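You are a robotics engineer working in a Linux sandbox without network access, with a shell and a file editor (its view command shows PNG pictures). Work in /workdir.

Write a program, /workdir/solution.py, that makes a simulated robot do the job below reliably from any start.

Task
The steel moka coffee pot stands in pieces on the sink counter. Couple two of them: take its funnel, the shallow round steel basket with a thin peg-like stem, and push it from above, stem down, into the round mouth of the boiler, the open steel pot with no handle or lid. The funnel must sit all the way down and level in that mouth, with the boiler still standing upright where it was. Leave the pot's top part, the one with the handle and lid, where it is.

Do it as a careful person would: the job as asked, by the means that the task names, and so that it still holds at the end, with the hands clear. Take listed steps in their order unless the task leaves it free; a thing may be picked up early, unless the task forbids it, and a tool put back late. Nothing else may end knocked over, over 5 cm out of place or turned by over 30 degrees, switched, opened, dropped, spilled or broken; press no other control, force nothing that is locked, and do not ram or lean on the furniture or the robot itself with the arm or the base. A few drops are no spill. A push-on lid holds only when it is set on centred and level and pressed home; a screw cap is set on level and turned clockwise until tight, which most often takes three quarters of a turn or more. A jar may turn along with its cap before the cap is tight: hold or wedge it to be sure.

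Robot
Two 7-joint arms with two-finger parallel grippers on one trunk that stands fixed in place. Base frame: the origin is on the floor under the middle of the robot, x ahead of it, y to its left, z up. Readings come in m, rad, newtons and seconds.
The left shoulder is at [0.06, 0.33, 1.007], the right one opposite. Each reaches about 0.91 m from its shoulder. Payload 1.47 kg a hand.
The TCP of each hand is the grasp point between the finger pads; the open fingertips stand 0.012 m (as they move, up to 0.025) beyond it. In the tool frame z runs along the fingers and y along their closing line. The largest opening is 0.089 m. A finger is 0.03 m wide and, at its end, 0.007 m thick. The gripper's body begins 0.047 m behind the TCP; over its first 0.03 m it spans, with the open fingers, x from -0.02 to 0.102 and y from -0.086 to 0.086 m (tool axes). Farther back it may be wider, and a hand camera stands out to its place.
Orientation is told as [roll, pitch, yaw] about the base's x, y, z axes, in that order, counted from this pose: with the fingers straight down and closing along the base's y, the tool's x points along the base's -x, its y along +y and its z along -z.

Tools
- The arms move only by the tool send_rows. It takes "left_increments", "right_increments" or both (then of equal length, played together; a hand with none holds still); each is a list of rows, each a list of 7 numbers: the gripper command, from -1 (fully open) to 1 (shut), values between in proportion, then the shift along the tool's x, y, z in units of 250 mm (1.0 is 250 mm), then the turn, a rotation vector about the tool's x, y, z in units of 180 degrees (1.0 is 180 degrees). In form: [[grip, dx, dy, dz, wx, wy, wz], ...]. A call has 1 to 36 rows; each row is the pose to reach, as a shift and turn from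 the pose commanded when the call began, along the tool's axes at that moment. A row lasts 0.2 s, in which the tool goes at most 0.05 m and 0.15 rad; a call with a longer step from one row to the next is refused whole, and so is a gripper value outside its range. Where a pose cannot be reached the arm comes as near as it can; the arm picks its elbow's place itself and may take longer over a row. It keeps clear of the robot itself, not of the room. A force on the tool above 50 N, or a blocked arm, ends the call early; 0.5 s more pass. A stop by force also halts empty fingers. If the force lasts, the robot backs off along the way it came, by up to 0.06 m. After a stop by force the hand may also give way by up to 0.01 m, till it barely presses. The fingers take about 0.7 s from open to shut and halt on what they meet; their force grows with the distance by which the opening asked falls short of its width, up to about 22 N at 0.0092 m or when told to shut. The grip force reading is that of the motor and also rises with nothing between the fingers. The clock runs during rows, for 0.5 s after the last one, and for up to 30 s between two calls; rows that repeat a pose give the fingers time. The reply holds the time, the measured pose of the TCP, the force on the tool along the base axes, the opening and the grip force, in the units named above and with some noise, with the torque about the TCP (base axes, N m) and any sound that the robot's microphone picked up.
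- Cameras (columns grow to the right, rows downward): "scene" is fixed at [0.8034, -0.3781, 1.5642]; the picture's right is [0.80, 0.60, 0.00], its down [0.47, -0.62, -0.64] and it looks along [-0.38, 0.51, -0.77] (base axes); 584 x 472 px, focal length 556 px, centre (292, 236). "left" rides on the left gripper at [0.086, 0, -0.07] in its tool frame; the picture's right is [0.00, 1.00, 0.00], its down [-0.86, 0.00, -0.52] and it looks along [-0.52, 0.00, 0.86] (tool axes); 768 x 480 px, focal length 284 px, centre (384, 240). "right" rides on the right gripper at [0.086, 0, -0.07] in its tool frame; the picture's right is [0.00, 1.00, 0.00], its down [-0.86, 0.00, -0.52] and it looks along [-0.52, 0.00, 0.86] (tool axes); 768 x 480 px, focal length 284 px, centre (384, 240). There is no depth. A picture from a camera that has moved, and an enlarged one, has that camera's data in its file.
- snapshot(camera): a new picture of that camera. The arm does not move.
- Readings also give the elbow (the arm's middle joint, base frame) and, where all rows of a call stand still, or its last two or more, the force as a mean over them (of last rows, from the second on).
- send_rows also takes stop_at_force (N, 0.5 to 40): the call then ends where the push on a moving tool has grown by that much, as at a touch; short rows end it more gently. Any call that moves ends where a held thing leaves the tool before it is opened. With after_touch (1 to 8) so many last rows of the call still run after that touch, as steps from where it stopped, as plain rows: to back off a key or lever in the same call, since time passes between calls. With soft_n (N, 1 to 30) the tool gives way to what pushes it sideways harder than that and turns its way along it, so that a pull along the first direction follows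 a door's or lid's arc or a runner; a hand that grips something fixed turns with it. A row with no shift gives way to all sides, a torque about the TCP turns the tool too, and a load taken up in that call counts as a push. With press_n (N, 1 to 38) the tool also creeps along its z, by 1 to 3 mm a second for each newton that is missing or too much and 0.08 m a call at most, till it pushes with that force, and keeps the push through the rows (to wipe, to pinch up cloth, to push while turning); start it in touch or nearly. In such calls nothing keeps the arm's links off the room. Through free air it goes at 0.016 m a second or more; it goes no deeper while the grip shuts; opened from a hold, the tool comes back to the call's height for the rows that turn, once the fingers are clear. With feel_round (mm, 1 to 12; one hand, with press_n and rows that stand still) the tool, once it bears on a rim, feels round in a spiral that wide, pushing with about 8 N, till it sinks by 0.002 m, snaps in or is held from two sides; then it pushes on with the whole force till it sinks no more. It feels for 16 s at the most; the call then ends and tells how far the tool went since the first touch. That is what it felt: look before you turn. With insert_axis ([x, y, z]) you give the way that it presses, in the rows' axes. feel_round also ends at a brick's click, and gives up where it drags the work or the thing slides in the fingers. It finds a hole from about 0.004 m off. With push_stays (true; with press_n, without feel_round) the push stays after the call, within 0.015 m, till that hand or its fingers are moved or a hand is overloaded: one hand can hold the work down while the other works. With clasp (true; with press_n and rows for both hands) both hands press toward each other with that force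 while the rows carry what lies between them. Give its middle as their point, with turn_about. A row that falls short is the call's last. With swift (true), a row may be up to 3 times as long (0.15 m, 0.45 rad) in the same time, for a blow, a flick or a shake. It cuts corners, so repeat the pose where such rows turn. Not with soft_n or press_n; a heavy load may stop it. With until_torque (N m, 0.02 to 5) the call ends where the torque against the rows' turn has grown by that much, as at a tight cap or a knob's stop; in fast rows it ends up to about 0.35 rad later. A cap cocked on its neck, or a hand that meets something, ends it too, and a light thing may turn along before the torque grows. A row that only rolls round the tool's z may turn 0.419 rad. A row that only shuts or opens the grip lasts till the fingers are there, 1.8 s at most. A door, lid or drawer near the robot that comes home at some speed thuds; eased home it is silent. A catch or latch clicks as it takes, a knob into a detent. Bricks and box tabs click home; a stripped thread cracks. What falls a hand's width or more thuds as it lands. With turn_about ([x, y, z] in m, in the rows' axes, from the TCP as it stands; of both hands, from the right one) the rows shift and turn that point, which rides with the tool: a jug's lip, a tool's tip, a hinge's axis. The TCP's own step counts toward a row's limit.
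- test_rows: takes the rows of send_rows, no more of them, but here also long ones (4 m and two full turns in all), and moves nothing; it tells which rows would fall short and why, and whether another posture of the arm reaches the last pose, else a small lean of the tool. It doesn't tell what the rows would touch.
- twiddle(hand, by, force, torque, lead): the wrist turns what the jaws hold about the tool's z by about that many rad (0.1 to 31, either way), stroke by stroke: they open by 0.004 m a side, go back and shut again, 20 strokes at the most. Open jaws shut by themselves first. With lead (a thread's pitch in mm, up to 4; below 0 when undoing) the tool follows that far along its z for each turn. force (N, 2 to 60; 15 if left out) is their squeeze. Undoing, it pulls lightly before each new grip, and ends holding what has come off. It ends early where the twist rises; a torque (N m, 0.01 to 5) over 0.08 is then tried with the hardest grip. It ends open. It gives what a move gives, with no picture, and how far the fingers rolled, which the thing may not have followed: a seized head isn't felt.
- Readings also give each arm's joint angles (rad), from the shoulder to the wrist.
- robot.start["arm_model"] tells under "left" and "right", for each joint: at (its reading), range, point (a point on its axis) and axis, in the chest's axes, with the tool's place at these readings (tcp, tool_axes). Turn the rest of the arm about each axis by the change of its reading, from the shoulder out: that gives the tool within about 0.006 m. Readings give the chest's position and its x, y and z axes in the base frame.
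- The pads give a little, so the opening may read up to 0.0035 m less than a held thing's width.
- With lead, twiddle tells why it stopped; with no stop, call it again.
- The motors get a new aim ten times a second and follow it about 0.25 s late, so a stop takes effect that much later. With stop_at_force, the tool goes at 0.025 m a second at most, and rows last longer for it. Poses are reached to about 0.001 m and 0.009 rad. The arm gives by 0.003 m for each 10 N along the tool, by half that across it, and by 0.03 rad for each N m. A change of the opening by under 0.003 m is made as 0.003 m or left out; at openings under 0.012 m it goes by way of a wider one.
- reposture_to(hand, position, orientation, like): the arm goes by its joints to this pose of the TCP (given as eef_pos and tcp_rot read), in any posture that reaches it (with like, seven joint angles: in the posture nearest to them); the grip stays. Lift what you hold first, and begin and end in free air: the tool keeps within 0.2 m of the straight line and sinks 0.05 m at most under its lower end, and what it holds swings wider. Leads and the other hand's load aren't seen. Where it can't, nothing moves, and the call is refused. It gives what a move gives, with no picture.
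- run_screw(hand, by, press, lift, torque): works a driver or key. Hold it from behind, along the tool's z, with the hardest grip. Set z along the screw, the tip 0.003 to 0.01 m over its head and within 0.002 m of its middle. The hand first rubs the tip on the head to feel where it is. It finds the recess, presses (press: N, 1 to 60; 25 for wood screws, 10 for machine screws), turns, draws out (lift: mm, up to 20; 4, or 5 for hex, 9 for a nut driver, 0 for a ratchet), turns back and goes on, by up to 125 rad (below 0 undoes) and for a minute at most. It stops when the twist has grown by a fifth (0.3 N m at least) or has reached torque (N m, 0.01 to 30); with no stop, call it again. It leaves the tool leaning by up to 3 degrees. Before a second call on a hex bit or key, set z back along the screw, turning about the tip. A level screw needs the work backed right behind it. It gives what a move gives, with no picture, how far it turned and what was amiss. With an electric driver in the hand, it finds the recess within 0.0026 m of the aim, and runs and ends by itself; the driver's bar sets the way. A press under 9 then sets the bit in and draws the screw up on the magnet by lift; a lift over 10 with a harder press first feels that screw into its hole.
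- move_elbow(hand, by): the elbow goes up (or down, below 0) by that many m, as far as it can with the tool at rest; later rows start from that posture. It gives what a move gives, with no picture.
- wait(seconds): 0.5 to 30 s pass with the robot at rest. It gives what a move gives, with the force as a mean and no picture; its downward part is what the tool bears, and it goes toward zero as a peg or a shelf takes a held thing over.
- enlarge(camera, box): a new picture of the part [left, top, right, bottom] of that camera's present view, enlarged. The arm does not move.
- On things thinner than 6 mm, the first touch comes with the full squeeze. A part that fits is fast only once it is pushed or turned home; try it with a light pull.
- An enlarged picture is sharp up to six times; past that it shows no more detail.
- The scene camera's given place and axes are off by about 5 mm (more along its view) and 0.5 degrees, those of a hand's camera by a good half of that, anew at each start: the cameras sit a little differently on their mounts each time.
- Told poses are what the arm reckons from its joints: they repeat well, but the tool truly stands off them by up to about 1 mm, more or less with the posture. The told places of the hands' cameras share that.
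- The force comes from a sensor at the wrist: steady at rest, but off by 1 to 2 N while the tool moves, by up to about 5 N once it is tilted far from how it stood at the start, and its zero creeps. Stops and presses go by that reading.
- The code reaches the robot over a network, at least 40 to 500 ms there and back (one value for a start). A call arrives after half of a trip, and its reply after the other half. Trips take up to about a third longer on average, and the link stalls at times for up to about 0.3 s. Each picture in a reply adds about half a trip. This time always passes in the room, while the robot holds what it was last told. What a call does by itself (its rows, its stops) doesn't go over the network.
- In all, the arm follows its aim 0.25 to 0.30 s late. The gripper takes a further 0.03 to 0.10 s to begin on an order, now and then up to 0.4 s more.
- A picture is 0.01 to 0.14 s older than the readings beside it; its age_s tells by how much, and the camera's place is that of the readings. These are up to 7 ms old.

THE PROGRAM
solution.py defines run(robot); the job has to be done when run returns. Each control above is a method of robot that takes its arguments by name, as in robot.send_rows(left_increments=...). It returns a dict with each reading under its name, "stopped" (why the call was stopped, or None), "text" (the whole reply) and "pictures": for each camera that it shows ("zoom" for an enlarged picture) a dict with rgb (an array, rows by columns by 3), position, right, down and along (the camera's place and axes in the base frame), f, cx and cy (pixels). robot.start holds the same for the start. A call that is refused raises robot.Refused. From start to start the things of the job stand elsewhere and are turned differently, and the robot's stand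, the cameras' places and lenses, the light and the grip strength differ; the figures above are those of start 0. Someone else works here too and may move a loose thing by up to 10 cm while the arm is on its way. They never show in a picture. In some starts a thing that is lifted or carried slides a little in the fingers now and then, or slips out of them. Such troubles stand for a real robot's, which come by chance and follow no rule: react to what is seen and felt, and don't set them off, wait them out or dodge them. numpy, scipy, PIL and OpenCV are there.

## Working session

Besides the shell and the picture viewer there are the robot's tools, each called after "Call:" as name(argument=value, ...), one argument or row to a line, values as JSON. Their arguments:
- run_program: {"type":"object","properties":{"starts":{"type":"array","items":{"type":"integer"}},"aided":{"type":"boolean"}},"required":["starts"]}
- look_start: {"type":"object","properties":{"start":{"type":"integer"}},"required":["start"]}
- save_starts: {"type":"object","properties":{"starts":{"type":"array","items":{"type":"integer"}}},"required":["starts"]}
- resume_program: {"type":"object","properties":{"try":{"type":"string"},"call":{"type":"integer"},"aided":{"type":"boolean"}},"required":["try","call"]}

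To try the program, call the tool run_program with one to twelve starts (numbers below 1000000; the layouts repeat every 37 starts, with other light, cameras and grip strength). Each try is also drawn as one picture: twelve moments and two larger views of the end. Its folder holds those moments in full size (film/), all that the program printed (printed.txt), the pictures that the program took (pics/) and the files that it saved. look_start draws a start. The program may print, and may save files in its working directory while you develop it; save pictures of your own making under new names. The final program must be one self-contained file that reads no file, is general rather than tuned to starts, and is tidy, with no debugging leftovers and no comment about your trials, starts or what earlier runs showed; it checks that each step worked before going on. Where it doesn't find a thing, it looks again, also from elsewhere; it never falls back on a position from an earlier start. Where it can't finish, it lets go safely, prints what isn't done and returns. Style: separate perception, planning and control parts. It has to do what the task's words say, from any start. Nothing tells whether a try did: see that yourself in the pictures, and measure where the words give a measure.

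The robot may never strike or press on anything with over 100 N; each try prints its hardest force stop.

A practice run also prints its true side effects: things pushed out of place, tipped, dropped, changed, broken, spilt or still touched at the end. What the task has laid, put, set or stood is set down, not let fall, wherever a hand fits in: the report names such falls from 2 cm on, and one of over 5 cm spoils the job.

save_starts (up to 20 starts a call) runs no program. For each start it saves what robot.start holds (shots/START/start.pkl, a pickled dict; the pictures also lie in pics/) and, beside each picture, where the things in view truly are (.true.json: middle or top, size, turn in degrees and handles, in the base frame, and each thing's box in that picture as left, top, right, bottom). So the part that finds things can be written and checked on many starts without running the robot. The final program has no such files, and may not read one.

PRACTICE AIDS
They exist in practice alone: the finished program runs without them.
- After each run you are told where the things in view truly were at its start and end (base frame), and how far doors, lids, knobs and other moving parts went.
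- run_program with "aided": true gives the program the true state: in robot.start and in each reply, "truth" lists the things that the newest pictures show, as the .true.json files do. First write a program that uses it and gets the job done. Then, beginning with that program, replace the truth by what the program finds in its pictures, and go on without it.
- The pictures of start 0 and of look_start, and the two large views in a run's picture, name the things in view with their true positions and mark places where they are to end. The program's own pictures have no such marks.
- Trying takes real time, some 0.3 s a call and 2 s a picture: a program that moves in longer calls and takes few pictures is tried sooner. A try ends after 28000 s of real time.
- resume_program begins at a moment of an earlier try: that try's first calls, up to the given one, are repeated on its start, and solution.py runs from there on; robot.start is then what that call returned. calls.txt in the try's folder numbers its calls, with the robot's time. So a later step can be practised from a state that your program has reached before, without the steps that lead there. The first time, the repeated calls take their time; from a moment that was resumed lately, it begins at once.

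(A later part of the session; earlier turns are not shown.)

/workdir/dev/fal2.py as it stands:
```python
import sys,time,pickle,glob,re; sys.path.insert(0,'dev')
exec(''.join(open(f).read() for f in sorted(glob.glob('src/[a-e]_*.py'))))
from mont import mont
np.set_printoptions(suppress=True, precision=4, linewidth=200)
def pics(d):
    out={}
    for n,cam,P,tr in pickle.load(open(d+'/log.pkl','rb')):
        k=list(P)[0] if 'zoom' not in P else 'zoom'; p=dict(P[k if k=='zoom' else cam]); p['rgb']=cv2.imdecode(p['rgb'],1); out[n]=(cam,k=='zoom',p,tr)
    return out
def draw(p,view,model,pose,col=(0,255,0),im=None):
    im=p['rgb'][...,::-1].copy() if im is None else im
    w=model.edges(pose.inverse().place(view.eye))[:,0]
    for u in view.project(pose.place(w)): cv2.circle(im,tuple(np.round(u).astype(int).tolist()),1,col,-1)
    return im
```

Call:
run_program(
  starts=[270,271,272,273,274,275,276,277,278,279,280,281],
)

```text
start 270: the program ran to its end; ended at 79 s after 46 calls; force stops 0; side effects: none; picture: runs/061_start270/film.png
truly, at the start (base frame, m): moka funnel middle [0.692, 0.075, 0.893], turned 57.0 degrees; moka pot middle [0.482, -0.035, 0.895], turned 11.0 degrees; kettle lid middle [0.684, -0.178, 1.065], turned to -0.0 degrees (shut 0.0, open 82.0); moka lid middle [0.55, -0.4, 0.976], turned to -0.0 degrees (shut 0.0, open 100.0); electric kettle middle [0.689, -0.205, 0.966], turned -80.0 degrees; sink tap middle [0.703, 0.36, 1.053], turned to 0.0 degrees (shut 0.0, open 120.0); moka top middle [0.575, -0.4, 0.909], turned 0.0 degrees; kettle base middle [0.682, -0.174, 0.862], turned -80.0 degrees; blue cloth middle [0.68, -0.175, 0.851], its own corners [[0.577, -0.275, 0.851], [0.774, -0.28, 0.851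], [0.78, -0.082, 0.853], [0.583, -0.076, 0.851]], 100% lying open
truly, at the end (base frame, m): moka funnel middle [0.483, -0.036, 0.897], turned 25.0 degrees; moka lid middle [0.55, -0.4, 0.976], turned to -0.0 degrees (shut 0.0, open 100.0); kettle lid middle [0.684, -0.178, 1.065], turned to -0.0 degrees (shut 0.0, open 82.0); sink tap middle [0.703, 0.36, 1.053], turned to 0.0 degrees (shut 0.0, open 120.0); moka top middle [0.575, -0.4, 0.909], turned 0.0 degrees; electric kettle middle [0.689, -0.205, 0.966], turned -80.0 degrees; moka pot middle [0.482, -0.035, 0.895], turned 11.0 degrees; sponge middle [0.381, -0.479, 0.87]; kettle switch middle [0.702, -0.277, 0.889], turned to 0.0 degrees (shut 0.0, open 14.0); kettle base middle [0.682, -0.174, 0.862], turned -80.0 degrees; blue cloth middle [0.68, -0.175, 0.851], its own corners [[0.577, -0.275, 0.851], [0.774, -0.28, 0.851], [0.78, -0.082, 0.853], [0.583, -0.076, 0.851]], 100% lying open
truly, parts that move: kettle lid turns from 0 (shut) to 82 (open) degrees: -0 at the start, -0 to -0 on the way, -0 at the end; moka lid turns from 0 (shut) to 100 (open) degrees: -0 at the start, -0 to -0 on the way, -0 at the end; sink tap turns from 0 (shut) to 120 (open) degrees: 0 at the start, 0 to 0 on the way, 0 at the end; kettle switch turns from 0 (shut) to 14 (open) degrees: 0 at the start, 0 to 0 on the way, 0 at the end
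The funnel sits all the way down and level in the boiler.

start 271: the program ran to its end; ended at 64 s after 46 calls; force stops 0; side effects: none; picture: runs/061_start271/film.png
truly, at the start (base frame, m): moka funnel middle [0.665, 0.203, 0.893], turned 180.0 degrees; moka pot top [0.679, -0.103, 0.854], turned 40.0 degrees; sponge middle [0.581, -0.329, 0.87]; moka pot middle [0.679, -0.103, 0.895], turned 40.0 degrees; moka lid middle [0.75, -0.25, 0.976], turned to -0.0 degrees (shut 0.0, open 100.0); moka top middle [0.775, -0.25, 0.909], turned 0.0 degrees
truly, at the end (base frame, m): moka funnel middle [0.68, -0.102, 0.897], turned 168.0 degrees; sponge middle [0.581, -0.329, 0.87]; moka lid middle [0.75, -0.25, 0.976], turned to -0.0 degrees (shut 0.0, open 100.0); moka pot middle [0.679, -0.103, 0.895], turned 40.0 degrees; moka top middle [0.775, -0.25, 0.909], turned 0.0 degrees
truly, parts that move: moka lid turns from 0 (shut) to 100 (open) degrees: -0 at the start, -0 to -0 on the way, -0 at the end; kettle lid turns from 0 (shut) to 82 (open) degrees: -0 at the start, -0 to -0 on the way, -0 at the end; kettle switch turns from 0 (shut) to 14 (open) degrees: 0 at the start, 0 to 0 on the way, 0 at the end
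The funnel sits all the way down and level in the boiler.

start 272: the program ran to its end; ended at 143 s after 84 calls; force stops 0; side effects: none; picture: runs/061_start272/film.png
truly, at the start (base frame, m): moka funnel middle [0.771, 0.19, 0.893], turned -102.0 degrees; moka pot middle [0.685, -0.073, 0.895], turned -93.0 degrees; sponge middle [0.581, -0.379, 0.87]; moka lid middle [0.75, -0.3, 0.976], turned to -0.0 degrees (shut 0.0, open 100.0)
truly, at the end (base frame, m): moka funnel middle [0.685, -0.072, 0.897], turned -102.0 degrees; sponge middle [0.581, -0.379, 0.87]; moka lid middle [0.75, -0.3, 0.976], turned to -0.0 degrees (shut 0.0, open 100.0); moka pot middle [0.685, -0.073, 0.895], turned -93.0 degrees; moka top middle [0.775, -0.3, 0.909], turned 0.0 degrees
truly, parts that move: moka lid turns from 0 (shut) to 100 (open) degrees: -0 at the start, -0 to -0 on the way, -0 at the end; kettle lid turns from 0 (shut) to 82 (open) degrees: -0 at the start, -0 to -0 on the way, -0 at the end; kettle switch turns from 0 (shut) to 14 (open) degrees: 0 at the start, 0 to 0 on the way, 0 at the end; sink tap turns from 0 (shut) to 120 (open) degrees: 0 at the start, 0 to 0 on the way, 0 at the end
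Looking again, as a move was stopped: stopped in row 6 (left hand): the held thing left the tool; the commanded pose is now the measured one.
The funnel sits all the way down and level in the boiler.

start 273: the program ran to its end; ended at 71 s after 46 calls; force stops 0; side effects: none; picture: runs/061_start273/film.png
truly, at the start (base frame, m): moka funnel middle [0.637, 0.124, 0.893], turned 153.0 degrees; moka pot top [0.451, -0.138, 0.854], turned -82.0 degrees; moka pot middle [0.451, -0.138, 0.895], turned -82.0 degrees; kettle lid middle [0.634, -0.128, 1.065], turned to -0.0 degrees (shut 0.0, open 82.0); moka lid middle [0.5, -0.35, 0.976], turned to -0.0 degrees (shut 0.0, open 100.0); electric kettle middle [0.639, -0.155, 0.966], turned -80.0 degrees; moka top middle [0.525, -0.35, 0.909], turned 0.0 degrees; kettle switch middle [0.652, -0.227, 0.889], turned to 0.0 degrees (shut 0.0, open 14.0); kettle base middle [0.632, -0.124, 0.862], turned -80.0 degrees; blue cloth middle [0.63, -0.125, 0.851], its own corners [[0.527, -0.225, 0.851], [0.724, -0.23, 0.851], [0.73, -0.032, 0.853], [0.533, -0.026, 0.851]], 100% lying open; sponge middle [0.331, -0.429, 0.87]; kettle base cord middle [0.709, -0.338, 0.876]; kettle base plug middle [0.738, -0.41, 1.0], turned -90.0 degrees; immersion heater middle [0.498, -0.53, 0.867], turned 180.0 degrees
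truly, at the end (base frame, m): moka funnel middle [0.453, -0.136, 0.897], turned 108.0 degrees; moka lid middle [0.5, -0.35, 0.976], turned to -0.0 degrees (shut 0.0, open 100.0); kettle lid middle [0.634, -0.128, 1.065], turned to -0.0 degrees (shut 0.0, open 82.0); moka top middle [0.525, -0.35, 0.909], turned 0.0 degrees; moka pot middle [0.451, -0.138, 0.895], turned -82.0 degrees; electric kettle middle [0.639, -0.155, 0.966], turned -80.0 degrees; sponge middle [0.331, -0.429, 0.87]; kettle switch middle [0.652, -0.227, 0.889], turned to 0.0 degrees (shut 0.0, open 14.0); kettle base plug middle [0.738, -0.41, 1.0], turned -90.0 degrees; kettle base middle [0.632, -0.124, 0.862], turned -80.0 degrees; blue cloth middle [0.63, -0.125, 0.851], its own corners [[0.527, -0.225, 0.851], [0.724, -0.23, 0.851], [0.73, -0.032, 0.853], [0.533, -0.026, 0.851]], 100% lying open; immersion heater middle [0.498, -0.53, 0.867], turned 180.0 degrees; kettle base cord middle [0.709, -0.338, 0.876]
truly, parts that move: kettle lid turns from 0 (shut) to 82 (open) degrees: -0 at the start, -0 to -0 on the way, -0 at the end; moka lid turns from 0 (shut) to 100 (open) degrees: -0 at the start, -0 to -0 on the way, -0 at the end; kettle switch turns from 0 (shut) to 14 (open) degrees: 0 at the start, 0 to 0 on the way, 0 at the end; sink tap turns from 0 (shut) to 120 (open) degrees: 0 at the start, 0 to 0 on the way, 0 at the end
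The funnel sits all the way down and level in the boiler.

start 274: the program ran to its end; ended at 64 s after 46 calls; force stops 0; side effects: none; picture: runs/061_start274/film.png
truly, at the start (base frame, m): moka funnel middle [0.739, 0.016, 0.893], turned 3.0 degrees; moka pot middle [0.579, -0.024, 0.895], turned -17.0 degrees; moka lid middle [0.65, -0.4, 0.976], turned to -0.0 degrees (shut 0.0, open 100.0); sponge middle [0.481, -0.479, 0.87]
truly, at the end (base frame, m): moka funnel middle [0.58, -0.023, 0.897], turned -5.0 degrees; moka lid middle [0.65, -0.4, 0.976], turned to -0.0 degrees (shut 0.0, open 100.0); kettle lid middle [0.784, -0.178, 1.065], turned to -0.0 degrees (shut 0.0, open 82.0); sponge middle [0.481, -0.479, 0.87]; moka top middle [0.675, -0.4, 0.909], turned 0.0 degrees; moka pot middle [0.579, -0.024, 0.895], turned -17.0 degrees; electric kettle middle [0.789, -0.205, 0.966], turned -80.0 degrees
truly, parts that move: moka lid turns from 0 (shut) to 100 (open) degrees: -0 at the start, -0 to -0 on the way, -0 at the end; kettle lid turns from 0 (shut) to 82 (open) degrees: -0 at the start, -0 to -0 on the way, -0 at the end; sink tap turns from 0 (shut) to 120 (open) degrees: 0 at the start, 0 to 0 on the way, 0 at the end; kettle switch turns from 0 (shut) to 14 (open) degrees: 0 at the start, 0 to 0 on the way, 0 at the end
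The funnel sits all the way down and level in the boiler.

start 275: the program ran to its end; ended at 68 s after 46 calls; force stops 0; side effects: none; picture: runs/061_start275/film.png
truly, at the start (base frame, m): moka funnel middle [0.588, 0.049, 0.893], turned 154.0 degrees; moka pot middle [0.606, -0.112, 0.895], turned -116.0 degrees
truly, at the end (base frame, m): moka funnel middle [0.607, -0.112, 0.897], turned 143.0 degrees; moka pot middle [0.606, -0.112, 0.895], turned -116.0 degrees; moka lid middle [0.7, -0.4, 0.976], turned to -0.0 degrees (shut 0.0, open 100.0); sponge middle [0.531, -0.479, 0.87]; kettle lid middle [0.834, -0.178, 1.065], turned to -0.0 degrees (shut 0.0, open 82.0); moka top middle [0.725, -0.4, 0.909], turned 0.0 degrees
truly, parts that move: moka lid turns from 0 (shut) to 100 (open) degrees: -0 at the start, -0 to -0 on the way, -0 at the end; kettle lid turns from 0 (shut) to 82 (open) degrees: -0 at the start, -0 to -0 on the way, -0 at the end; kettle switch turns from 0 (shut) to 14 (open) degrees: 0 at the start, 0 to 0 on the way, 0 at the end; sink tap turns from 0 (shut) to 120 (open) degrees: 0 at the start, 0 to 0 on the way, 0 at the end
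The funnel sits all the way down and level in the boiler.

start 276: the program ran to its end; ended at 78 s after 47 calls; force stops 0; side effects: none; picture: runs/061_start276/film.png
truly, at the start (base frame, m): moka funnel middle [0.776, 0.085, 0.893], turned -87.0 degrees; sponge middle [0.581, -0.379, 0.87]; moka pot middle [0.683, -0.101, 0.895], turned 18.0 degrees; moka lid middle [0.75, -0.3, 0.976], turned to -0.0 degrees (shut 0.0, open 100.0); moka top middle [0.775, -0.3, 0.909], turned 0.0 degrees; kettle lid middle [0.884, -0.078, 1.065], turned to -0.0 degrees (shut 0.0, open 82.0)
truly, at the end (base frame, m): moka funnel middle [0.683, -0.104, 0.897], turned -100.0 degrees; sponge middle [0.581, -0.379, 0.87]; moka lid middle [0.75, -0.3, 0.976], turned to -0.0 degrees (shut 0.0, open 100.0); moka pot middle [0.683, -0.101, 0.895], turned 18.0 degrees; moka top middle [0.775, -0.3, 0.909], turned 0.0 degrees
truly, parts that move: moka lid turns from 0 (shut) to 100 (open) degrees: -0 at the start, -0 to -0 on the way, -0 at the end; kettle lid turns from 0 (shut) to 82 (open) degrees: -0 at the start, -0 to -0 on the way, -0 at the end; kettle switch turns from 0 (shut) to 14 (open) degrees: 0 at the start, 0 to 0 on the way, 0 at the end
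The funnel sits all the way down and level in the boiler.

start 277: the program ran to its end; ended at 142 s after 84 calls; force stops 0; side effects: none; picture: runs/061_start277/film.png
truly, at the start (base frame, m): moka funnel middle [0.766, 0.193, 0.893], turned 169.0 degrees; sponge middle [0.581, -0.329, 0.87]; moka pot middle [0.661, -0.108, 0.895], turned -172.0 degrees; moka lid middle [0.75, -0.25, 0.976], turned to -0.0 degrees (shut 0.0, open 100.0)
truly, at the end (base frame, m): moka funnel middle [0.662, -0.108, 0.897], turned 121.0 degrees; sponge middle [0.581, -0.329, 0.87]; moka lid middle [0.75, -0.25, 0.976], turned to -0.0 degrees (shut 0.0, open 100.0); moka pot middle [0.661, -0.108, 0.895], turned -172.0 degrees; moka top middle [0.775, -0.25, 0.909], turned 0.0 degrees
truly, parts that move: moka lid turns from 0 (shut) to 100 (open) degrees: -0 at the start, -0 to -0 on the way, -0 at the end; kettle lid turns from 0 (shut) to 82 (open) degrees: -0 at the start, -0 to -0 on the way, -0 at the end; kettle switch turns from 0 (shut) to 14 (open) degrees: 0 at the start, 0 to 0 on the way, 0 at the end; sink tap turns from 0 (shut) to 120 (open) degrees: 0 at the start, 0 to 0 on the way, 0 at the end
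Looking again, as a move was stopped: stopped in row 6 (left hand): the held thing left the tool; the commanded pose is now the measured one.
The funnel sits all the way down and level in the boiler.

start 278: the program ran to its end; ended at 68 s after 46 calls; force stops 0; side effects: none; picture: runs/061_start278/film.png
truly, at the start (base frame, m): moka funnel middle [0.66, 0.069, 0.893], turned 5.0 degrees; sponge middle [0.581, -0.379, 0.87]; moka lid middle [0.75, -0.3, 0.976], turned to -0.0 degrees (shut 0.0, open 100.0); moka pot middle [0.693, -0.107, 0.895], turned -154.0 degrees; moka top middle [0.775, -0.3, 0.909], turned 0.0 degrees
truly, at the end (base frame, m): moka funnel middle [0.695, -0.109, 0.897], turned -1.0 degrees; moka pot top [0.693, -0.107, 0.854], turned -154.0 degrees; sponge middle [0.581, -0.379, 0.87]; moka lid middle [0.75, -0.3, 0.976], turned to -0.0 degrees (shut 0.0, open 100.0); moka pot middle [0.693, -0.107, 0.895], turned -154.0 degrees; moka top middle [0.775, -0.3, 0.909], turned 0.0 degrees
truly, parts that move: moka lid turns from 0 (shut) to 100 (open) degrees: -0 at the start, -0 to -0 on the way, -0 at the end; kettle switch turns from 0 (shut) to 14 (open) degrees: 0 at the start, 0 to 0 on the way, 0 at the end
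The funnel sits all the way down and level in the boiler.

start 279: the program ran to its end; ended at 79 s after 45 calls; force stops 0; side effects: none; picture: runs/061_start279/film.png
truly, at the start (base frame, m): moka funnel middle [0.668, -0.034, 0.893], turned -69.0 degrees; moka pot top [0.762, -0.298, 0.854], turned -179.0 degrees
truly, at the end (base frame, m): moka funnel middle [0.761, -0.298, 0.897], turned -100.0 degrees; moka pot top [0.762, -0.298, 0.854], turned -179.0 degrees
truly, parts that move: moka lid turns from 0 (shut) to 100 (open) degrees: -0 at the start, -0 to -0 on the way, -0 at the end; kettle lid turns from 0 (shut) to 82 (open) degrees: -0 at the start, -0 to -0 on the way, -0 at the end; kettle switch turns from 0 (shut) to 14 (open) degrees: 0 at the start, 0 to 0 on the way, 0 at the end
The funnel sits all the way down and level in the boiler.

start 280: the program ran to its end; ended at 66 s after 46 calls; force stops 0; side effects: none; picture: runs/061_start280/film.png
truly, at the start (base frame, m): moka funnel middle [0.85, 0.102, 0.893], turned -89.0 degrees; moka pot top [0.617, -0.216, 0.854], turned 22.0 degrees; moka pot middle [0.617, -0.216, 0.895], turned 22.0 degrees; moka lid middle [0.7, -0.4, 0.976], turned to -0.0 degrees (shut 0.0, open 100.0); sponge middle [0.531, -0.479, 0.87]; moka top middle [0.725, -0.4, 0.909], turned 0.0 degrees; kettle lid middle [0.834, -0.178, 1.065], turned to -0.0 degrees (shut 0.0, open 82.0); electric kettle middle [0.839, -0.205, 0.966], turned -80.0 degrees
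truly, at the end (base frame, m): moka funnel middle [0.62, -0.214, 0.897], turned -114.0 degrees; moka pot middle [0.617, -0.216, 0.895], turned 22.0 degrees; moka lid middle [0.7, -0.4, 0.976], turned to -0.0 degrees (shut 0.0, open 100.0); sponge middle [0.531, -0.479, 0.87]; moka top middle [0.725, -0.4, 0.909], turned 0.0 degrees; kettle lid middle [0.834, -0.178, 1.065], turned to -0.0 degrees (shut 0.0, open 82.0)
truly, parts that move: moka lid turns from 0 (shut) to 100 (open) degrees: -0 at the start, -0 to -0 on the way, -0 at the end; kettle lid turns from 0 (shut) to 82 (open) degrees: -0 at the start, -0 to -0 on the way, -0 at the end; kettle switch turns from 0 (shut) to 14 (open) degrees: 0 at the start, 0 to 0 on the way, 0 at the end
The funnel sits all the way down and level in the boiler.

start 281: the program ran to its end; ended at 62 s after 45 calls; force stops 0; side effects: none; picture: runs/061_start281/film.png
truly, at the start (base frame, m): moka funnel middle [0.677, 0.159, 0.893], turned -141.0 degrees; moka pot middle [0.733, -0.19, 0.895], turned -30.0 degrees
truly, at the end (base frame, m): moka funnel middle [0.733, -0.187, 0.897], turned -177.0 degrees; moka pot top [0.733, -0.19, 0.854], turned -30.0 degrees; sponge middle [0.631, -0.429, 0.87]; moka pot middle [0.733, -0.19, 0.895], turned -30.0 degrees; moka lid middle [0.8, -0.35, 0.976], turned to -0.0 degrees (shut 0.0, open 100.0)
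truly, parts that move: moka lid turns from 0 (shut) to 100 (open) degrees: -0 at the start, -0 to -0 on the way, -0 at the end; kettle switch turns from 0 (shut) to 14 (open) degrees: 0 at the start, 0 to 0 on the way, 0 at the end; sink tap turns from 0 (shut) to 120 (open) degrees: 0 at the start, 0 to 0 on the way, 0 at the end
The funnel sits all the way down and level in the boiler.
```

```bash
cd /workdir && cat dev/tilts.py && python dev/tilts.py 061
```

```text
exec(open('dev/fal2.py').read())
import json
ims=[]; out=[]
for d in sorted(sum([glob.glob(f'runs/{r}_start*') for r in sys.argv[1:]],[])):
    f=sorted(glob.glob(d+'/pics/*.png'))[-1]; p=json.load(open(f[:-4]+'.json')); p=p.get('camera',p) if isinstance(p.get('camera'),dict) else p
    im=cv2.imread(f); p['rgb']=im[...,::-1].copy(); v=View('left',p,np.zeros(3))
    ray=np.linalg.inv(v.matrix)@[384,290,1]; g=v.eye+ray*(.94-v.eye[2])/ray[2]
    b=fit(v,BOILER,[Pose(g,np.eye(3))],.025,.004); u=fit(v,FUNNEL,[b.pose],.006,0,True)
    out.append(f"{d[14:]}: {np.degrees(u.pose.tilt):.1f}deg s{u.score:.2f}")
    c=v.project(b.pose.at).astype(int); im=im[c[1]-90:c[1]+90,c[0]-100:c[0]+100].copy(); cv2.putText(im,d[14:],(3,16),0,.6,(0,255,0),2); ims.append(im)
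print(' | '.join(out)); mont(ims[-24:],'dev/o.png',6,200,180)
270: 1.6deg s0.83 | 271: 0.8deg s0.85 | 272: 0.6deg s0.82 | 273: 2.6deg s0.76 | 274: 0.8deg s0.83 | 275: 1.0deg s0.85 | 276: 2.6deg s0.81 | 277: 0.8deg s0.76 | 278: 1.2deg s0.79 | 279: 0.3deg s0.85 | 280: 0.8deg s0.76 | 281: 0.6deg s0.81
```

View /workdir/runs/061_start272/film.png

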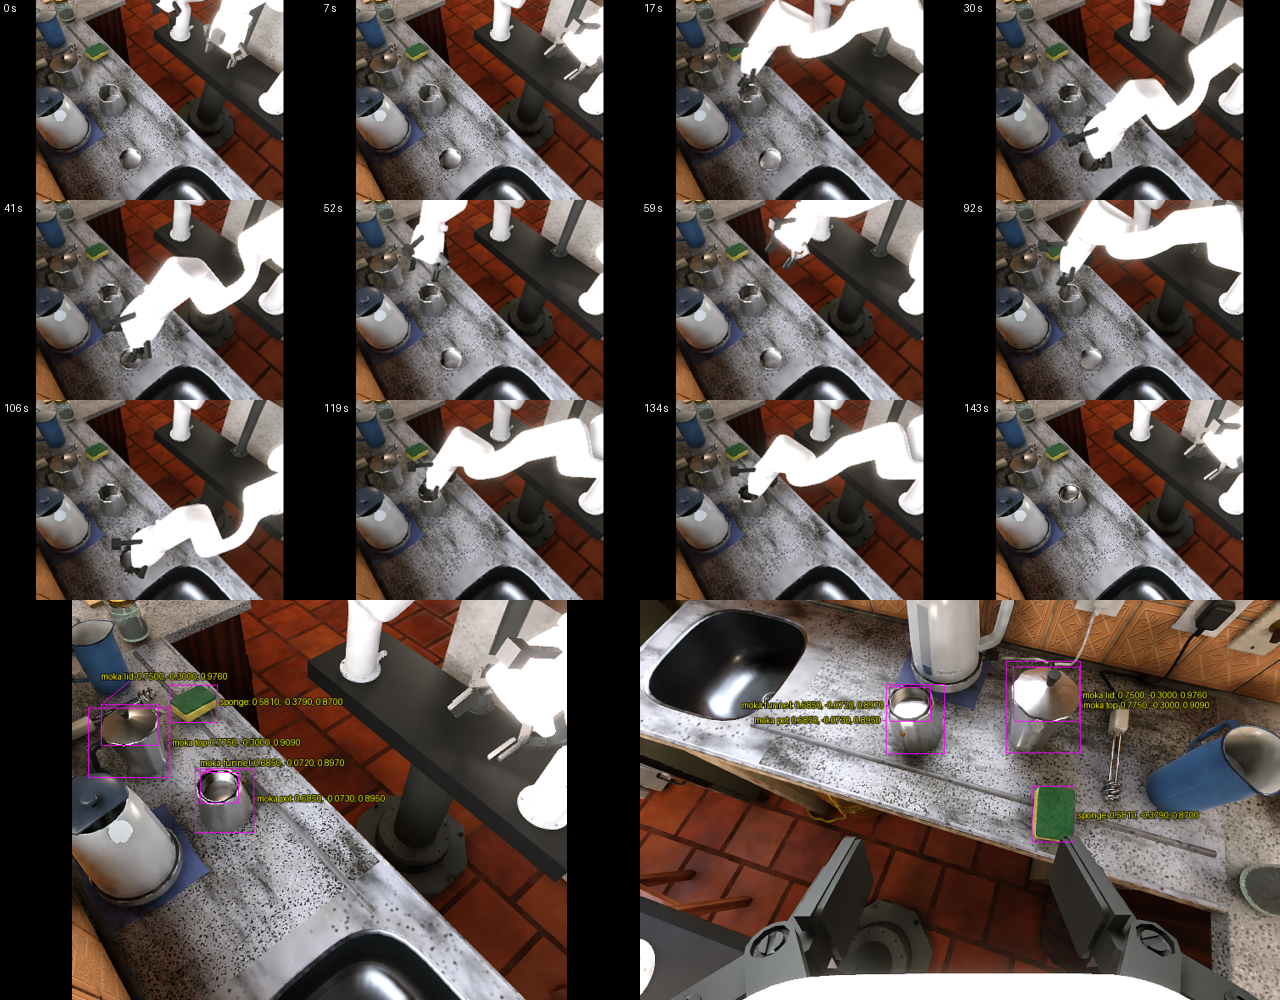

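View /workdir/dev/o.png

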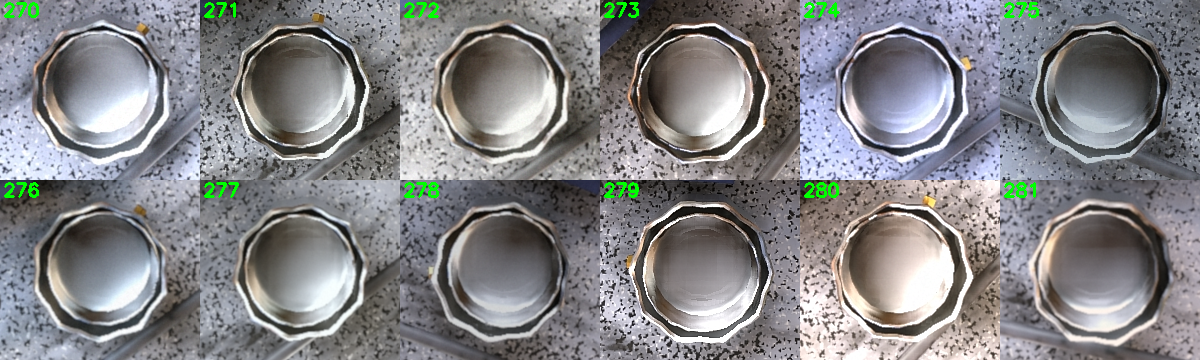

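Call:
run_program(
  starts=[282,283,284,285,286,287,288,289,290,291,292,293],
)

```text
start 282: the program ran to its end; ended at 61 s after 46 calls; force stops 0; side effects: none; picture: runs/062_start282/film.png
truly, at the start (base frame, m): moka funnel middle [0.642, 0.052, 0.893], turned 1.0 degrees; moka pot middle [0.682, -0.117, 0.895], turned 155.0 degrees; sponge middle [0.581, -0.379, 0.87]; moka lid middle [0.75, -0.3, 0.976], turned to -0.0 degrees (shut 0.0, open 100.0)
truly, at the end (base frame, m): moka funnel middle [0.684, -0.119, 0.897], turned -1.0 degrees; moka pot top [0.682, -0.117, 0.854], turned 155.0 degrees; sponge middle [0.581, -0.379, 0.87]; moka lid middle [0.75, -0.3, 0.976], turned to -0.0 degrees (shut 0.0, open 100.0); moka pot middle [0.682, -0.117, 0.895], turned 155.0 degrees; moka top middle [0.775, -0.3, 0.909], turned 0.0 degrees
truly, parts that move: moka lid turns from 0 (shut) to 100 (open) degrees: -0 at the start, -0 to -0 on the way, -0 at the end; kettle switch turns from 0 (shut) to 14 (open) degrees: 0 at the start, 0 to 0 on the way, 0 at the end
The funnel sits all the way down and level in the boiler.

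start 283: the program ran to its end; ended at 62 s after 45 calls; force stops 0; side effects: none; picture: runs/062_start283/film.png
truly, at the start (base frame, m): moka funnel middle [0.699, 0.032, 0.893], turned -113.0 degrees; sponge middle [0.631, -0.479, 0.87]; moka pot middle [0.737, -0.151, 0.895], turned -123.0 degrees; moka lid middle [0.8, -0.4, 0.976], turned to -0.0 degrees (shut 0.0, open 100.0)
truly, at the end (base frame, m): moka funnel middle [0.739, -0.149, 0.897], turned -131.0 degrees; moka pot top [0.737, -0.151, 0.854], turned -123.0 degrees; sponge middle [0.631, -0.479, 0.87]; moka pot middle [0.737, -0.151, 0.895], turned -123.0 degrees
truly, parts that move: moka lid turns from 0 (shut) to 100 (open) degrees: -0 at the start, -0 to -0 on the way, -0 at the end; kettle switch turns from 0 (shut) to 14 (open) degrees: 0 at the start, 0 to 0 on the way, 0 at the end; sink tap turns from 0 (shut) to 120 (open) degrees: 0 at the start, 0 to 0 on the way, 0 at the end; kettle lid turns from 0 (shut) to 82 (open) degrees: -0 at the start, -0 to -0 on the way, -0 at the end
The funnel sits all the way down and level in the boiler.

start 284: the program ran to its end; ended at 68 s after 46 calls; force stops 0; side effects: none; picture: runs/062_start284/film.png
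truly, at the start (base frame, m): moka funnel middle [0.734, 0.011, 0.893], turned -85.0 degrees; moka pot middle [0.647, -0.134, 0.895], turned -13.0 degrees; sponge middle [0.531, -0.479, 0.87]; moka lid middle [0.7, -0.4, 0.976], turned to -0.0 degrees (shut 0.0, open 100.0)
truly, at the end (base frame, m): moka funnel middle [0.648, -0.133, 0.897], turned -98.0 degrees; moka lid middle [0.7, -0.4, 0.976], turned to -0.0 degrees (shut 0.0, open 100.0); moka pot middle [0.647, -0.134, 0.895], turned -13.0 degrees; sponge middle [0.531, -0.479, 0.87]; moka top middle [0.725, -0.4, 0.909], turned 0.0 degrees; kettle lid middle [0.834, -0.178, 1.065], turned to -0.0 degrees (shut 0.0, open 82.0)
truly, parts that move: moka lid turns from 0 (shut) to 100 (open) degrees: -0 at the start, -0 to -0 on the way, -0 at the end; kettle lid turns from 0 (shut) to 82 (open) degrees: -0 at the start, -0 to -0 on the way, -0 at the end; kettle switch turns from 0 (shut) to 14 (open) degrees: 0 at the start, 0 to 0 on the way, 0 at the end; sink tap turns from 0 (shut) to 120 (open) degrees: 0 at the start, 0 to 0 on the way, 0 at the end
The funnel sits all the way down and level in the boiler.

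start 285: the program ran to its end; ended at 227 s after 122 calls; force stops 0; side effects: none; picture: runs/062_start285/film.png
truly, at the start (base frame, m): moka funnel middle [0.708, 0.238, 0.893], turned 41.0 degrees; sponge middle [0.631, -0.329, 0.87]; moka pot middle [0.708, 0.045, 0.895], turned -72.0 degrees
truly, at the end (base frame, m): moka funnel middle [0.708, 0.043, 0.897], turned 30.0 degrees; sponge middle [0.631, -0.329, 0.87]; moka lid middle [0.8, -0.25, 0.976], turned to -0.0 degrees (shut 0.0, open 100.0)
truly, parts that move: moka lid turns from 0 (shut) to 100 (open) degrees: -0 at the start, -0 to -0 on the way, -0 at the end; kettle lid turns from 0 (shut) to 82 (open) degrees: -0 at the start, -0 to -0 on the way, -0 at the end; kettle switch turns from 0 (shut) to 14 (open) degrees: 0 at the start, 0 to 0 on the way, 0 at the end; sink tap turns from 0 (shut) to 120 (open) degrees: 0 at the start, 0 to 0 on the way, 0 at the end
Looking again, as a move was stopped: stopped in row 6 (left hand): the held thing left the tool; the commanded pose is now the measured one.
Looking again, as a move was stopped: stopped in row 5 (left hand): the held thing left the tool; the commanded pose is now the measured one.
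The funnel sits all the way down and level in the boiler.

start 286: the program ran to its end; ended at 61 s after 46 calls; force stops 0; side effects: none; picture: runs/062_start286/film.png
truly, at the start (base frame, m): moka funnel middle [0.673, 0.112, 0.893], turned 15.0 degrees; moka pot top [0.702, -0.072, 0.854], turned 104.0 degrees; moka pot middle [0.702, -0.072, 0.895], turned 104.0 degrees
truly, at the end (base frame, m): moka funnel middle [0.703, -0.072, 0.897], turned -5.0 degrees; moka lid middle [0.75, -0.4, 0.976], turned to -0.0 degrees (shut 0.0, open 100.0); sponge middle [0.581, -0.479, 0.87]; moka pot middle [0.702, -0.072, 0.895], turned 104.0 degrees
truly, parts that move: moka lid turns from 0 (shut) to 100 (open) degrees: -0 at the start, -0 to -0 on the way, -0 at the end; kettle switch turns from 0 (shut) to 14 (open) degrees: 0 at the start, 0 to 0 on the way, 0 at the end
The funnel sits all the way down and level in the boiler.

start 287: the program ran to its end; ended at 68 s after 46 calls; force stops 0; side effects: none; picture: runs/062_start287/film.png
truly, at the start (base frame, m): moka funnel middle [0.733, 0.108, 0.893], turned 41.0 degrees; moka pot middle [0.6, -0.073, 0.895], turned 70.0 degrees; moka lid middle [0.65, -0.4, 0.976], turned to -0.0 degrees (shut 0.0, open 100.0); sponge middle [0.481, -0.479, 0.87]; kettle lid middle [0.784, -0.178, 1.065], turned to -0.0 degrees (shut 0.0, open 82.0); moka top middle [0.675, -0.4, 0.909], turned 0.0 degrees
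truly, at the end (base frame, m): moka funnel middle [0.6, -0.074, 0.897], turned 22.0 degrees; moka lid middle [0.65, -0.4, 0.976], turned to -0.0 degrees (shut 0.0, open 100.0); kettle lid middle [0.784, -0.178, 1.065], turned to -0.0 degrees (shut 0.0, open 82.0); sponge middle [0.481, -0.479, 0.87]; moka pot middle [0.6, -0.073, 0.895], turned 70.0 degrees; moka top middle [0.675, -0.4, 0.909], turned 0.0 degrees; electric kettle middle [0.789, -0.205, 0.966], turned -80.0 degrees
truly, parts that move: moka lid turns from 0 (shut) to 100 (open) degrees: -0 at the start, -0 to -0 on the way, -0 at the end; kettle lid turns from 0 (shut) to 82 (open) degrees: -0 at the start, -0 to -0 on the way, -0 at the end; sink tap turns from 0 (shut) to 120 (open) degrees: 0 at the start, 0 to 0 on the way, 0 at the end; kettle switch turns from 0 (shut) to 14 (open) degrees: 0 at the start, 0 to 0 on the way, 0 at the end
The funnel sits all the way down and level in the boiler.

start 288: the program ran to its end; ended at 134 s after 86 calls; force stops 0; side effects: none; picture: runs/062_start288/film.png
truly, at the start (base frame, m): moka funnel middle [0.737, 0.108, 0.893], turned 170.0 degrees; moka pot middle [0.629, -0.06, 0.895], turned 95.0 degrees; sponge middle [0.531, -0.429, 0.87]; moka lid middle [0.7, -0.35, 0.976], turned to -0.0 degrees (shut 0.0, open 100.0)
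truly, at the end (base frame, m): moka funnel middle [0.629, -0.059, 0.897], turned 168.0 degrees; moka lid middle [0.7, -0.35, 0.976], turned to -0.0 degrees (shut 0.0, open 100.0); sponge middle [0.531, -0.429, 0.87]; moka pot middle [0.629, -0.06, 0.895], turned 95.0 degrees; moka top middle [0.725, -0.35, 0.909], turned 0.0 degrees; kettle lid middle [0.834, -0.128, 1.065], turned to -0.0 degrees (shut 0.0, open 82.0)
truly, parts that move: moka lid turns from 0 (shut) to 100 (open) degrees: -0 at the start, -0 to -0 on the way, -0 at the end; kettle lid turns from 0 (shut) to 82 (open) degrees: -0 at the start, -0 to -0 on the way, -0 at the end; kettle switch turns from 0 (shut) to 14 (open) degrees: 0 at the start, 0 to 0 on the way, 0 at the end; sink tap turns from 0 (shut) to 120 (open) degrees: 0 at the start, 0 to 0 on the way, 0 at the end
Looking again, as a move was stopped: stopped in row 4 (left hand): the held thing left the tool; the commanded pose is now the measured one.
The funnel sits all the way down and level in the boiler.

start 289: the program ran to its end; ended at 80 s after 46 calls; force stops 0; side effects: none; picture: runs/062_start289/film.png
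truly, at the start (base frame, m): moka funnel middle [0.595, 0.02, 0.893], turned -70.0 degrees; kettle lid middle [0.634, -0.228, 1.065], turned to -0.0 degrees (shut 0.0, open 82.0); electric kettle middle [0.639, -0.255, 0.966], turned -80.0 degrees; moka lid middle [0.5, -0.45, 0.976], turned to -0.0 degrees (shut 0.0, open 100.0); moka pot middle [0.432, -0.042, 0.895], turned 163.0 degrees; kettle base middle [0.632, -0.224, 0.862], turned -80.0 degrees; blue cloth middle [0.63, -0.225, 0.851], its own corners [[0.527, -0.325, 0.851], [0.724, -0.33, 0.851], [0.73, -0.132, 0.853], [0.533, -0.126, 0.851]], 100% lying open; moka top middle [0.525, -0.45, 0.909], turned 0.0 degrees; kettle switch middle [0.652, -0.327, 0.889], turned to 0.0 degrees (shut 0.0, open 14.0); sponge middle [0.331, -0.529, 0.87]; kettle base cord middle [0.709, -0.438, 0.876]
truly, at the end (base frame, m): moka funnel middle [0.429, -0.045, 0.897], turned -83.0 degrees; kettle lid middle [0.634, -0.228, 1.065], turned to -0.0 degrees (shut 0.0, open 82.0); sink tap middle [0.653, 0.31, 1.053], turned to 0.0 degrees (shut 0.0, open 120.0); moka lid middle [0.5, -0.45, 0.976], turned to -0.0 degrees (shut 0.0, open 100.0); electric kettle middle [0.639, -0.255, 0.966], turned -80.0 degrees; moka top middle [0.525, -0.45, 0.909], turned 0.0 degrees; moka pot middle [0.432, -0.042, 0.895], turned 163.0 degrees; kettle switch middle [0.652, -0.327, 0.889], turned to 0.0 degrees (shut 0.0, open 14.0); kettle base middle [0.632, -0.224, 0.862], turned -80.0 degrees; blue cloth middle [0.63, -0.225, 0.851], its own corners [[0.527, -0.325, 0.851], [0.724, -0.33, 0.851], [0.73, -0.132, 0.853], [0.533, -0.126, 0.851]], 100% lying open; sponge middle [0.331, -0.529, 0.87]; kettle base plug middle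 [0.738, -0.51, 1.0], turned -90.0 degrees
truly, parts that move: kettle lid turns from 0 (shut) to 82 (open) degrees: -0 at the start, -0 to -0 on the way, -0 at the end; moka lid turns from 0 (shut) to 100 (open) degrees: -0 at the start, -0 to -0 on the way, -0 at the end; kettle switch turns from 0 (shut) to 14 (open) degrees: 0 at the start, 0 to 0 on the way, 0 at the end; sink tap turns from 0 (shut) to 120 (open) degrees: 0 at the start, 0 to 0 on the way, 0 at the end
The funnel sits all the way down and level in the boiler.

start 290: the program ran to its end; ended at 69 s after 46 calls; force stops 0; side effects: none; picture: runs/062_start290/film.png
truly, at the start (base frame, m): moka funnel middle [0.727, 0.167, 0.893], turned 29.0 degrees; sponge middle [0.531, -0.329, 0.87]; moka pot middle [0.639, -0.039, 0.895], turned 156.0 degrees; moka lid middle [0.7, -0.25, 0.976], turned to -0.0 degrees (shut 0.0, open 100.0); moka top middle [0.725, -0.25, 0.909], turned 0.0 degrees
truly, at the end (base frame, m): moka funnel middle [0.64, -0.039, 0.897], turned 11.0 degrees; sponge middle [0.531, -0.329, 0.87]; moka lid middle [0.7, -0.25, 0.976], turned to -0.0 degrees (shut 0.0, open 100.0); moka top middle [0.725, -0.25, 0.909], turned 0.0 degrees; moka pot middle [0.639, -0.039, 0.895], turned 156.0 degrees
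truly, parts that move: moka lid turns from 0 (shut) to 100 (open) degrees: -0 at the start, -0 to -0 on the way, -0 at the end; kettle lid turns from 0 (shut) to 82 (open) degrees: -0 at the start, -0 to -0 on the way, -0 at the end; kettle switch turns from 0 (shut) to 14 (open) degrees: 0 at the start, 0 to 0 on the way, 0 at the end
The funnel sits all the way down and level in the boiler.

start 291: the program ran to its end; ended at 73 s after 46 calls; force stops 0; side effects: none; picture: runs/062_start291/film.png
truly, at the start (base frame, m): moka funnel middle [0.851, 0.096, 0.893], turned -114.0 degrees; moka pot top [0.654, -0.182, 0.856], turned 91.0 degrees; moka pot middle [0.655, -0.182, 0.897], turned 91.0 degrees; sponge middle [0.581, -0.429, 0.87]; front right burner knob middle [0.446, 0.935, 0.785], turned to 0.0 degrees (shut 0.0, open 160.0); moka lid middle [0.75, -0.35, 0.976], turned to -0.0 degrees (shut 0.0, open 100.0); burner cap middle [0.585, 1.0, 0.877], turned -90.0 degrees; moka top middle [0.775, -0.35, 0.909], turned 0.0 degrees; back right burner knob middle [0.446, 1.025, 0.785], turned to 0.0 degrees (shut 0.0, open 160.0)
truly, at the end (base frame, m): moka funnel middle [0.662, -0.181, 0.897], turned -150.0 degrees; moka pot middle [0.657, -0.182, 0.895], turned 91.0 degrees; sponge middle [0.581, -0.429, 0.87]; moka lid middle [0.75, -0.35, 0.976], turned to -0.0 degrees (shut 0.0, open 100.0)
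truly, parts that move: front right burner knob turns from 0 (shut) to 160 (open) degrees: 0 at the start, 0 to 0 on the way, 0 at the end; moka lid turns from 0 (shut) to 100 (open) degrees: -0 at the start, -0 to -0 on the way, -0 at the end; back right burner knob turns from 0 (shut) to 160 (open) degrees: 0 at the start, 0 to 0 on the way, 0 at the end; kettle lid turns from 0 (shut) to 82 (open) degrees: -0 at the start, -0 to -0 on the way, -0 at the end; kettle switch turns from 0 (shut) to 14 (open) degrees: 0 at the start, 0 to 0 on the way, 0 at the end; sink tap turns from 0 (shut) to 120 (open) degrees: 0 at the start, 0 to 0 on the way, 0 at the end
The funnel sits all the way down and level in the boiler.

start 292: the program ran to its end; ended at 77 s after 45 calls; force stops 0; side effects: none; picture: runs/062_start292/film.png
truly, at the start (base frame, m): moka funnel middle [0.771, 0.055, 0.893], turned 103.0 degrees; moka pot top [0.667, -0.294, 0.854], turned 18.0 degrees; moka pot middle [0.667, -0.294, 0.895], turned 18.0 degrees
truly, at the end (base frame, m): moka funnel middle [0.667, -0.291, 0.897], turned 69.0 degrees; moka pot top [0.667, -0.294, 0.854], turned 18.0 degrees; moka pot middle [0.667, -0.294, 0.895], turned 18.0 degrees; moka lid middle [0.75, -0.45, 0.976], turned to -0.0 degrees (shut 0.0, open 100.0); sponge middle [0.581, -0.529, 0.87]
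truly, parts that move: moka lid turns from 0 (shut) to 100 (open) degrees: -0 at the start, -0 to -0 on the way, -0 at the end; kettle lid turns from 0 (shut) to 82 (open) degrees: -0 at the start, -0 to -0 on the way, -0 at the end; kettle switch turns from 0 (shut) to 14 (open) degrees: 0 at the start, 0 to 0 on the way, 0 at the end; sink tap turns from 0 (shut) to 120 (open) degrees: 0 at the start, 0 to 0 on the way, 0 at the end
The funnel sits all the way down and level in the boiler.

start 293: the program ran to its end; ended at 71 s after 45 calls; force stops 0; side effects: none; picture: runs/062_start293/film.png
truly, at the start (base frame, m): moka funnel middle [0.758, 0.088, 0.893], turned 20.0 degrees; moka pot top [0.748, -0.3, 0.854], turned 82.0 degrees; moka pot middle [0.748, -0.3, 0.895], turned 82.0 degrees; front right burner knob middle [0.496, 0.835, 0.785], turned to 0.0 degrees (shut 0.0, open 160.0); sponge middle [0.631, -0.529, 0.87]
truly, at the end (base frame, m): moka funnel middle [0.748, -0.299, 0.897], turned -11.0 degrees; moka pot top [0.748, -0.3, 0.854], turned 82.0 degrees; moka pot middle [0.748, -0.3, 0.895], turned 82.0 degrees
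truly, parts that move: front right burner knob turns from 0 (shut) to 160 (open) degrees: 0 at the start, 0 to 0 on the way, 0 at the end; moka lid turns from 0 (shut) to 100 (open) degrees: -0 at the start, -0 to -0 on the way, -0 at the end; kettle lid turns from 0 (shut) to 82 (open) degrees: -0 at the start, -0 to -0 on the way, -0 at the end; kettle switch turns from 0 (shut) to 14 (open) degrees: 0 at the start, 0 to 0 on the way, 0 at the end; sink tap turns from 0 (shut) to 120 (open) degrees: 0 at the start, 0 to 0 on the way, 0 at the end
The funnel sits all the way down and level in the boiler.
```

Call:
run_program(
  starts=[294],
)

```text
start 294: the program ran to its end; ended at 143 s after 84 calls; force stops 0; side effects: none; picture: runs/063_start294/film.png
truly, at the start (base frame, m): moka funnel middle [0.77, 0.211, 0.893], turned 15.0 degrees; moka pot top [0.707, 0.058, 0.854], turned -137.0 degrees; moka pot middle [0.707, 0.058, 0.895], turned -137.0 degrees
truly, at the end (base frame, m): moka funnel middle [0.707, 0.058, 0.897], turned -10.0 degrees; sponge middle [0.631, -0.379, 0.87]; moka lid middle [0.8, -0.3, 0.976], turned to -0.0 degrees (shut 0.0, open 100.0)
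truly, parts that move: moka lid turns from 0 (shut) to 100 (open) degrees: -0 at the start, -0 to -0 on the way, -0 at the end; kettle lid turns from 0 (shut) to 82 (open) degrees: -0 at the start, -0 to -0 on the way, -0 at the end; kettle switch turns from 0 (shut) to 14 (open) degrees: 0 at the start, 0 to 0 on the way, 0 at the end; sink tap turns from 0 (shut) to 120 (open) degrees: 0 at the start, 0 to 0 on the way, 0 at the end
Looking again, as a move was stopped: stopped in row 4 (left hand): the held thing left the tool; the commanded pose is now the measured one.
The funnel sits all the way down and level in the boiler.
```

```bash
cd /workdir && python dev/tilts.py 062 063 && cmp solution.py dev/final_v6.py && echo same; grep -c "left the tool" runs/06[0-3]_start*/printed.txt | grep -v ":0"
```

```text
282: 1.6deg s0.85 | 283: 0.2deg s0.79 | 284: 0.6deg s0.76 | 285: 0.8deg s0.81 | 286: 0.5deg s0.83 | 287: 1.1deg s0.72 | 288: 1.1deg s0.87 | 289: 1.8deg s0.87 | 290: 0.7deg s0.76 | 291: 1.3deg s0.74 | 292: 1.3deg s0.81 | 293: 1.0deg s0.82 | 294: 0.7deg s0.78
same
runs/060_start260/printed.txt:1
runs/060_start261/printed.txt:1
runs/061_start272/printed.txt:1
runs/061_start277/printed.txt:1
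runs/062_start285/printed.txt:2
runs/062_start288/printed.txt:1
runs/063_start294/printed.txt:1
```

View /workdir/runs/062_start291/film.png

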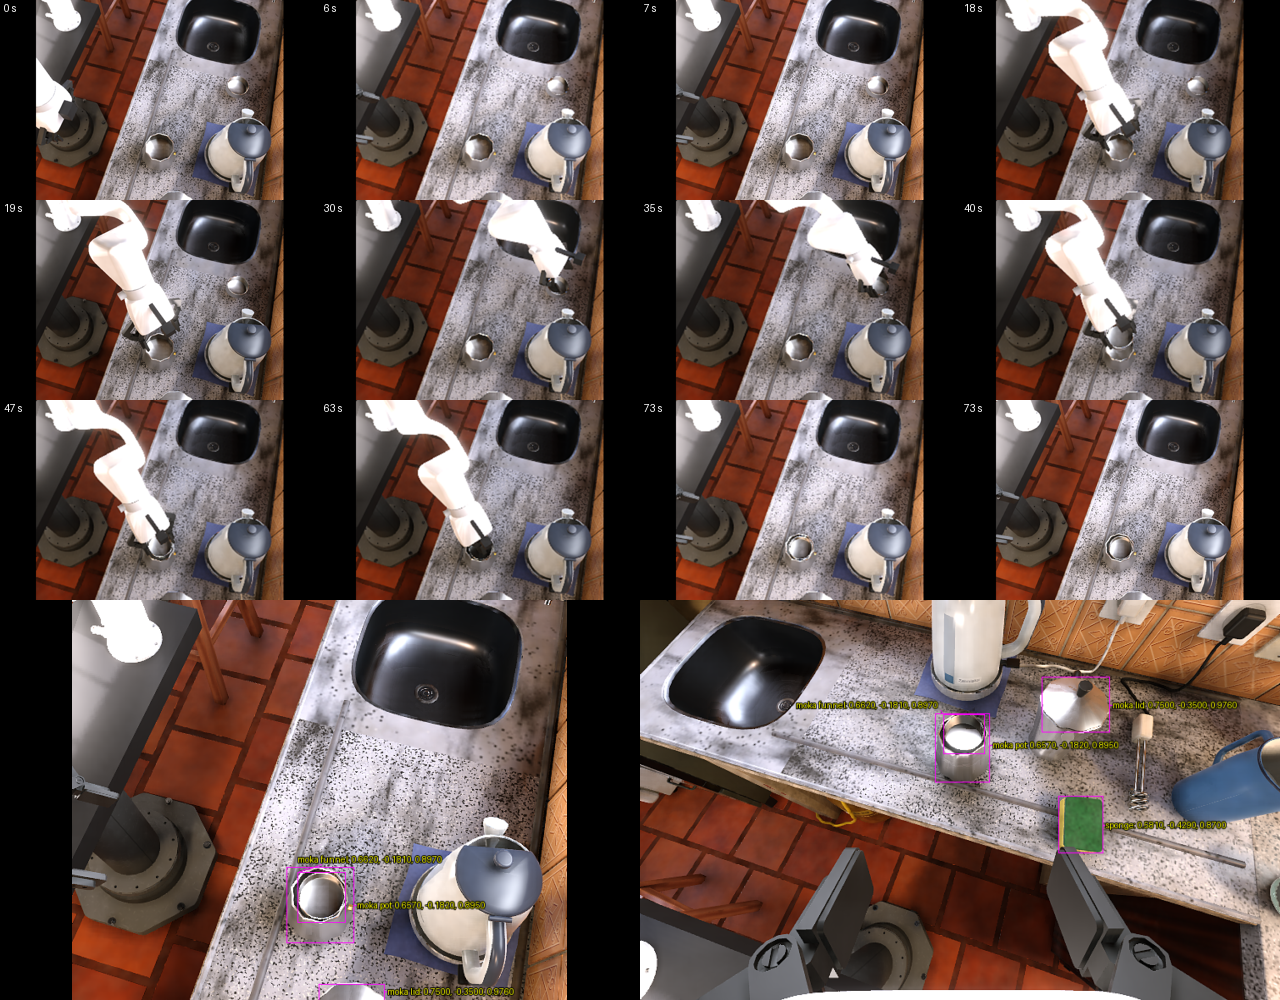

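View /workdir/dev/o.png

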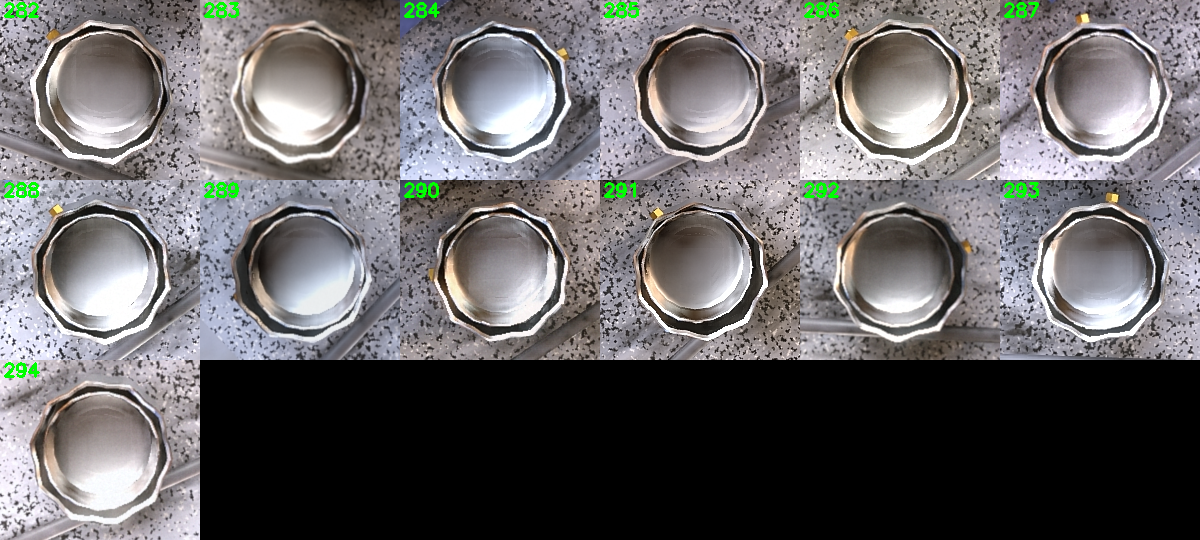

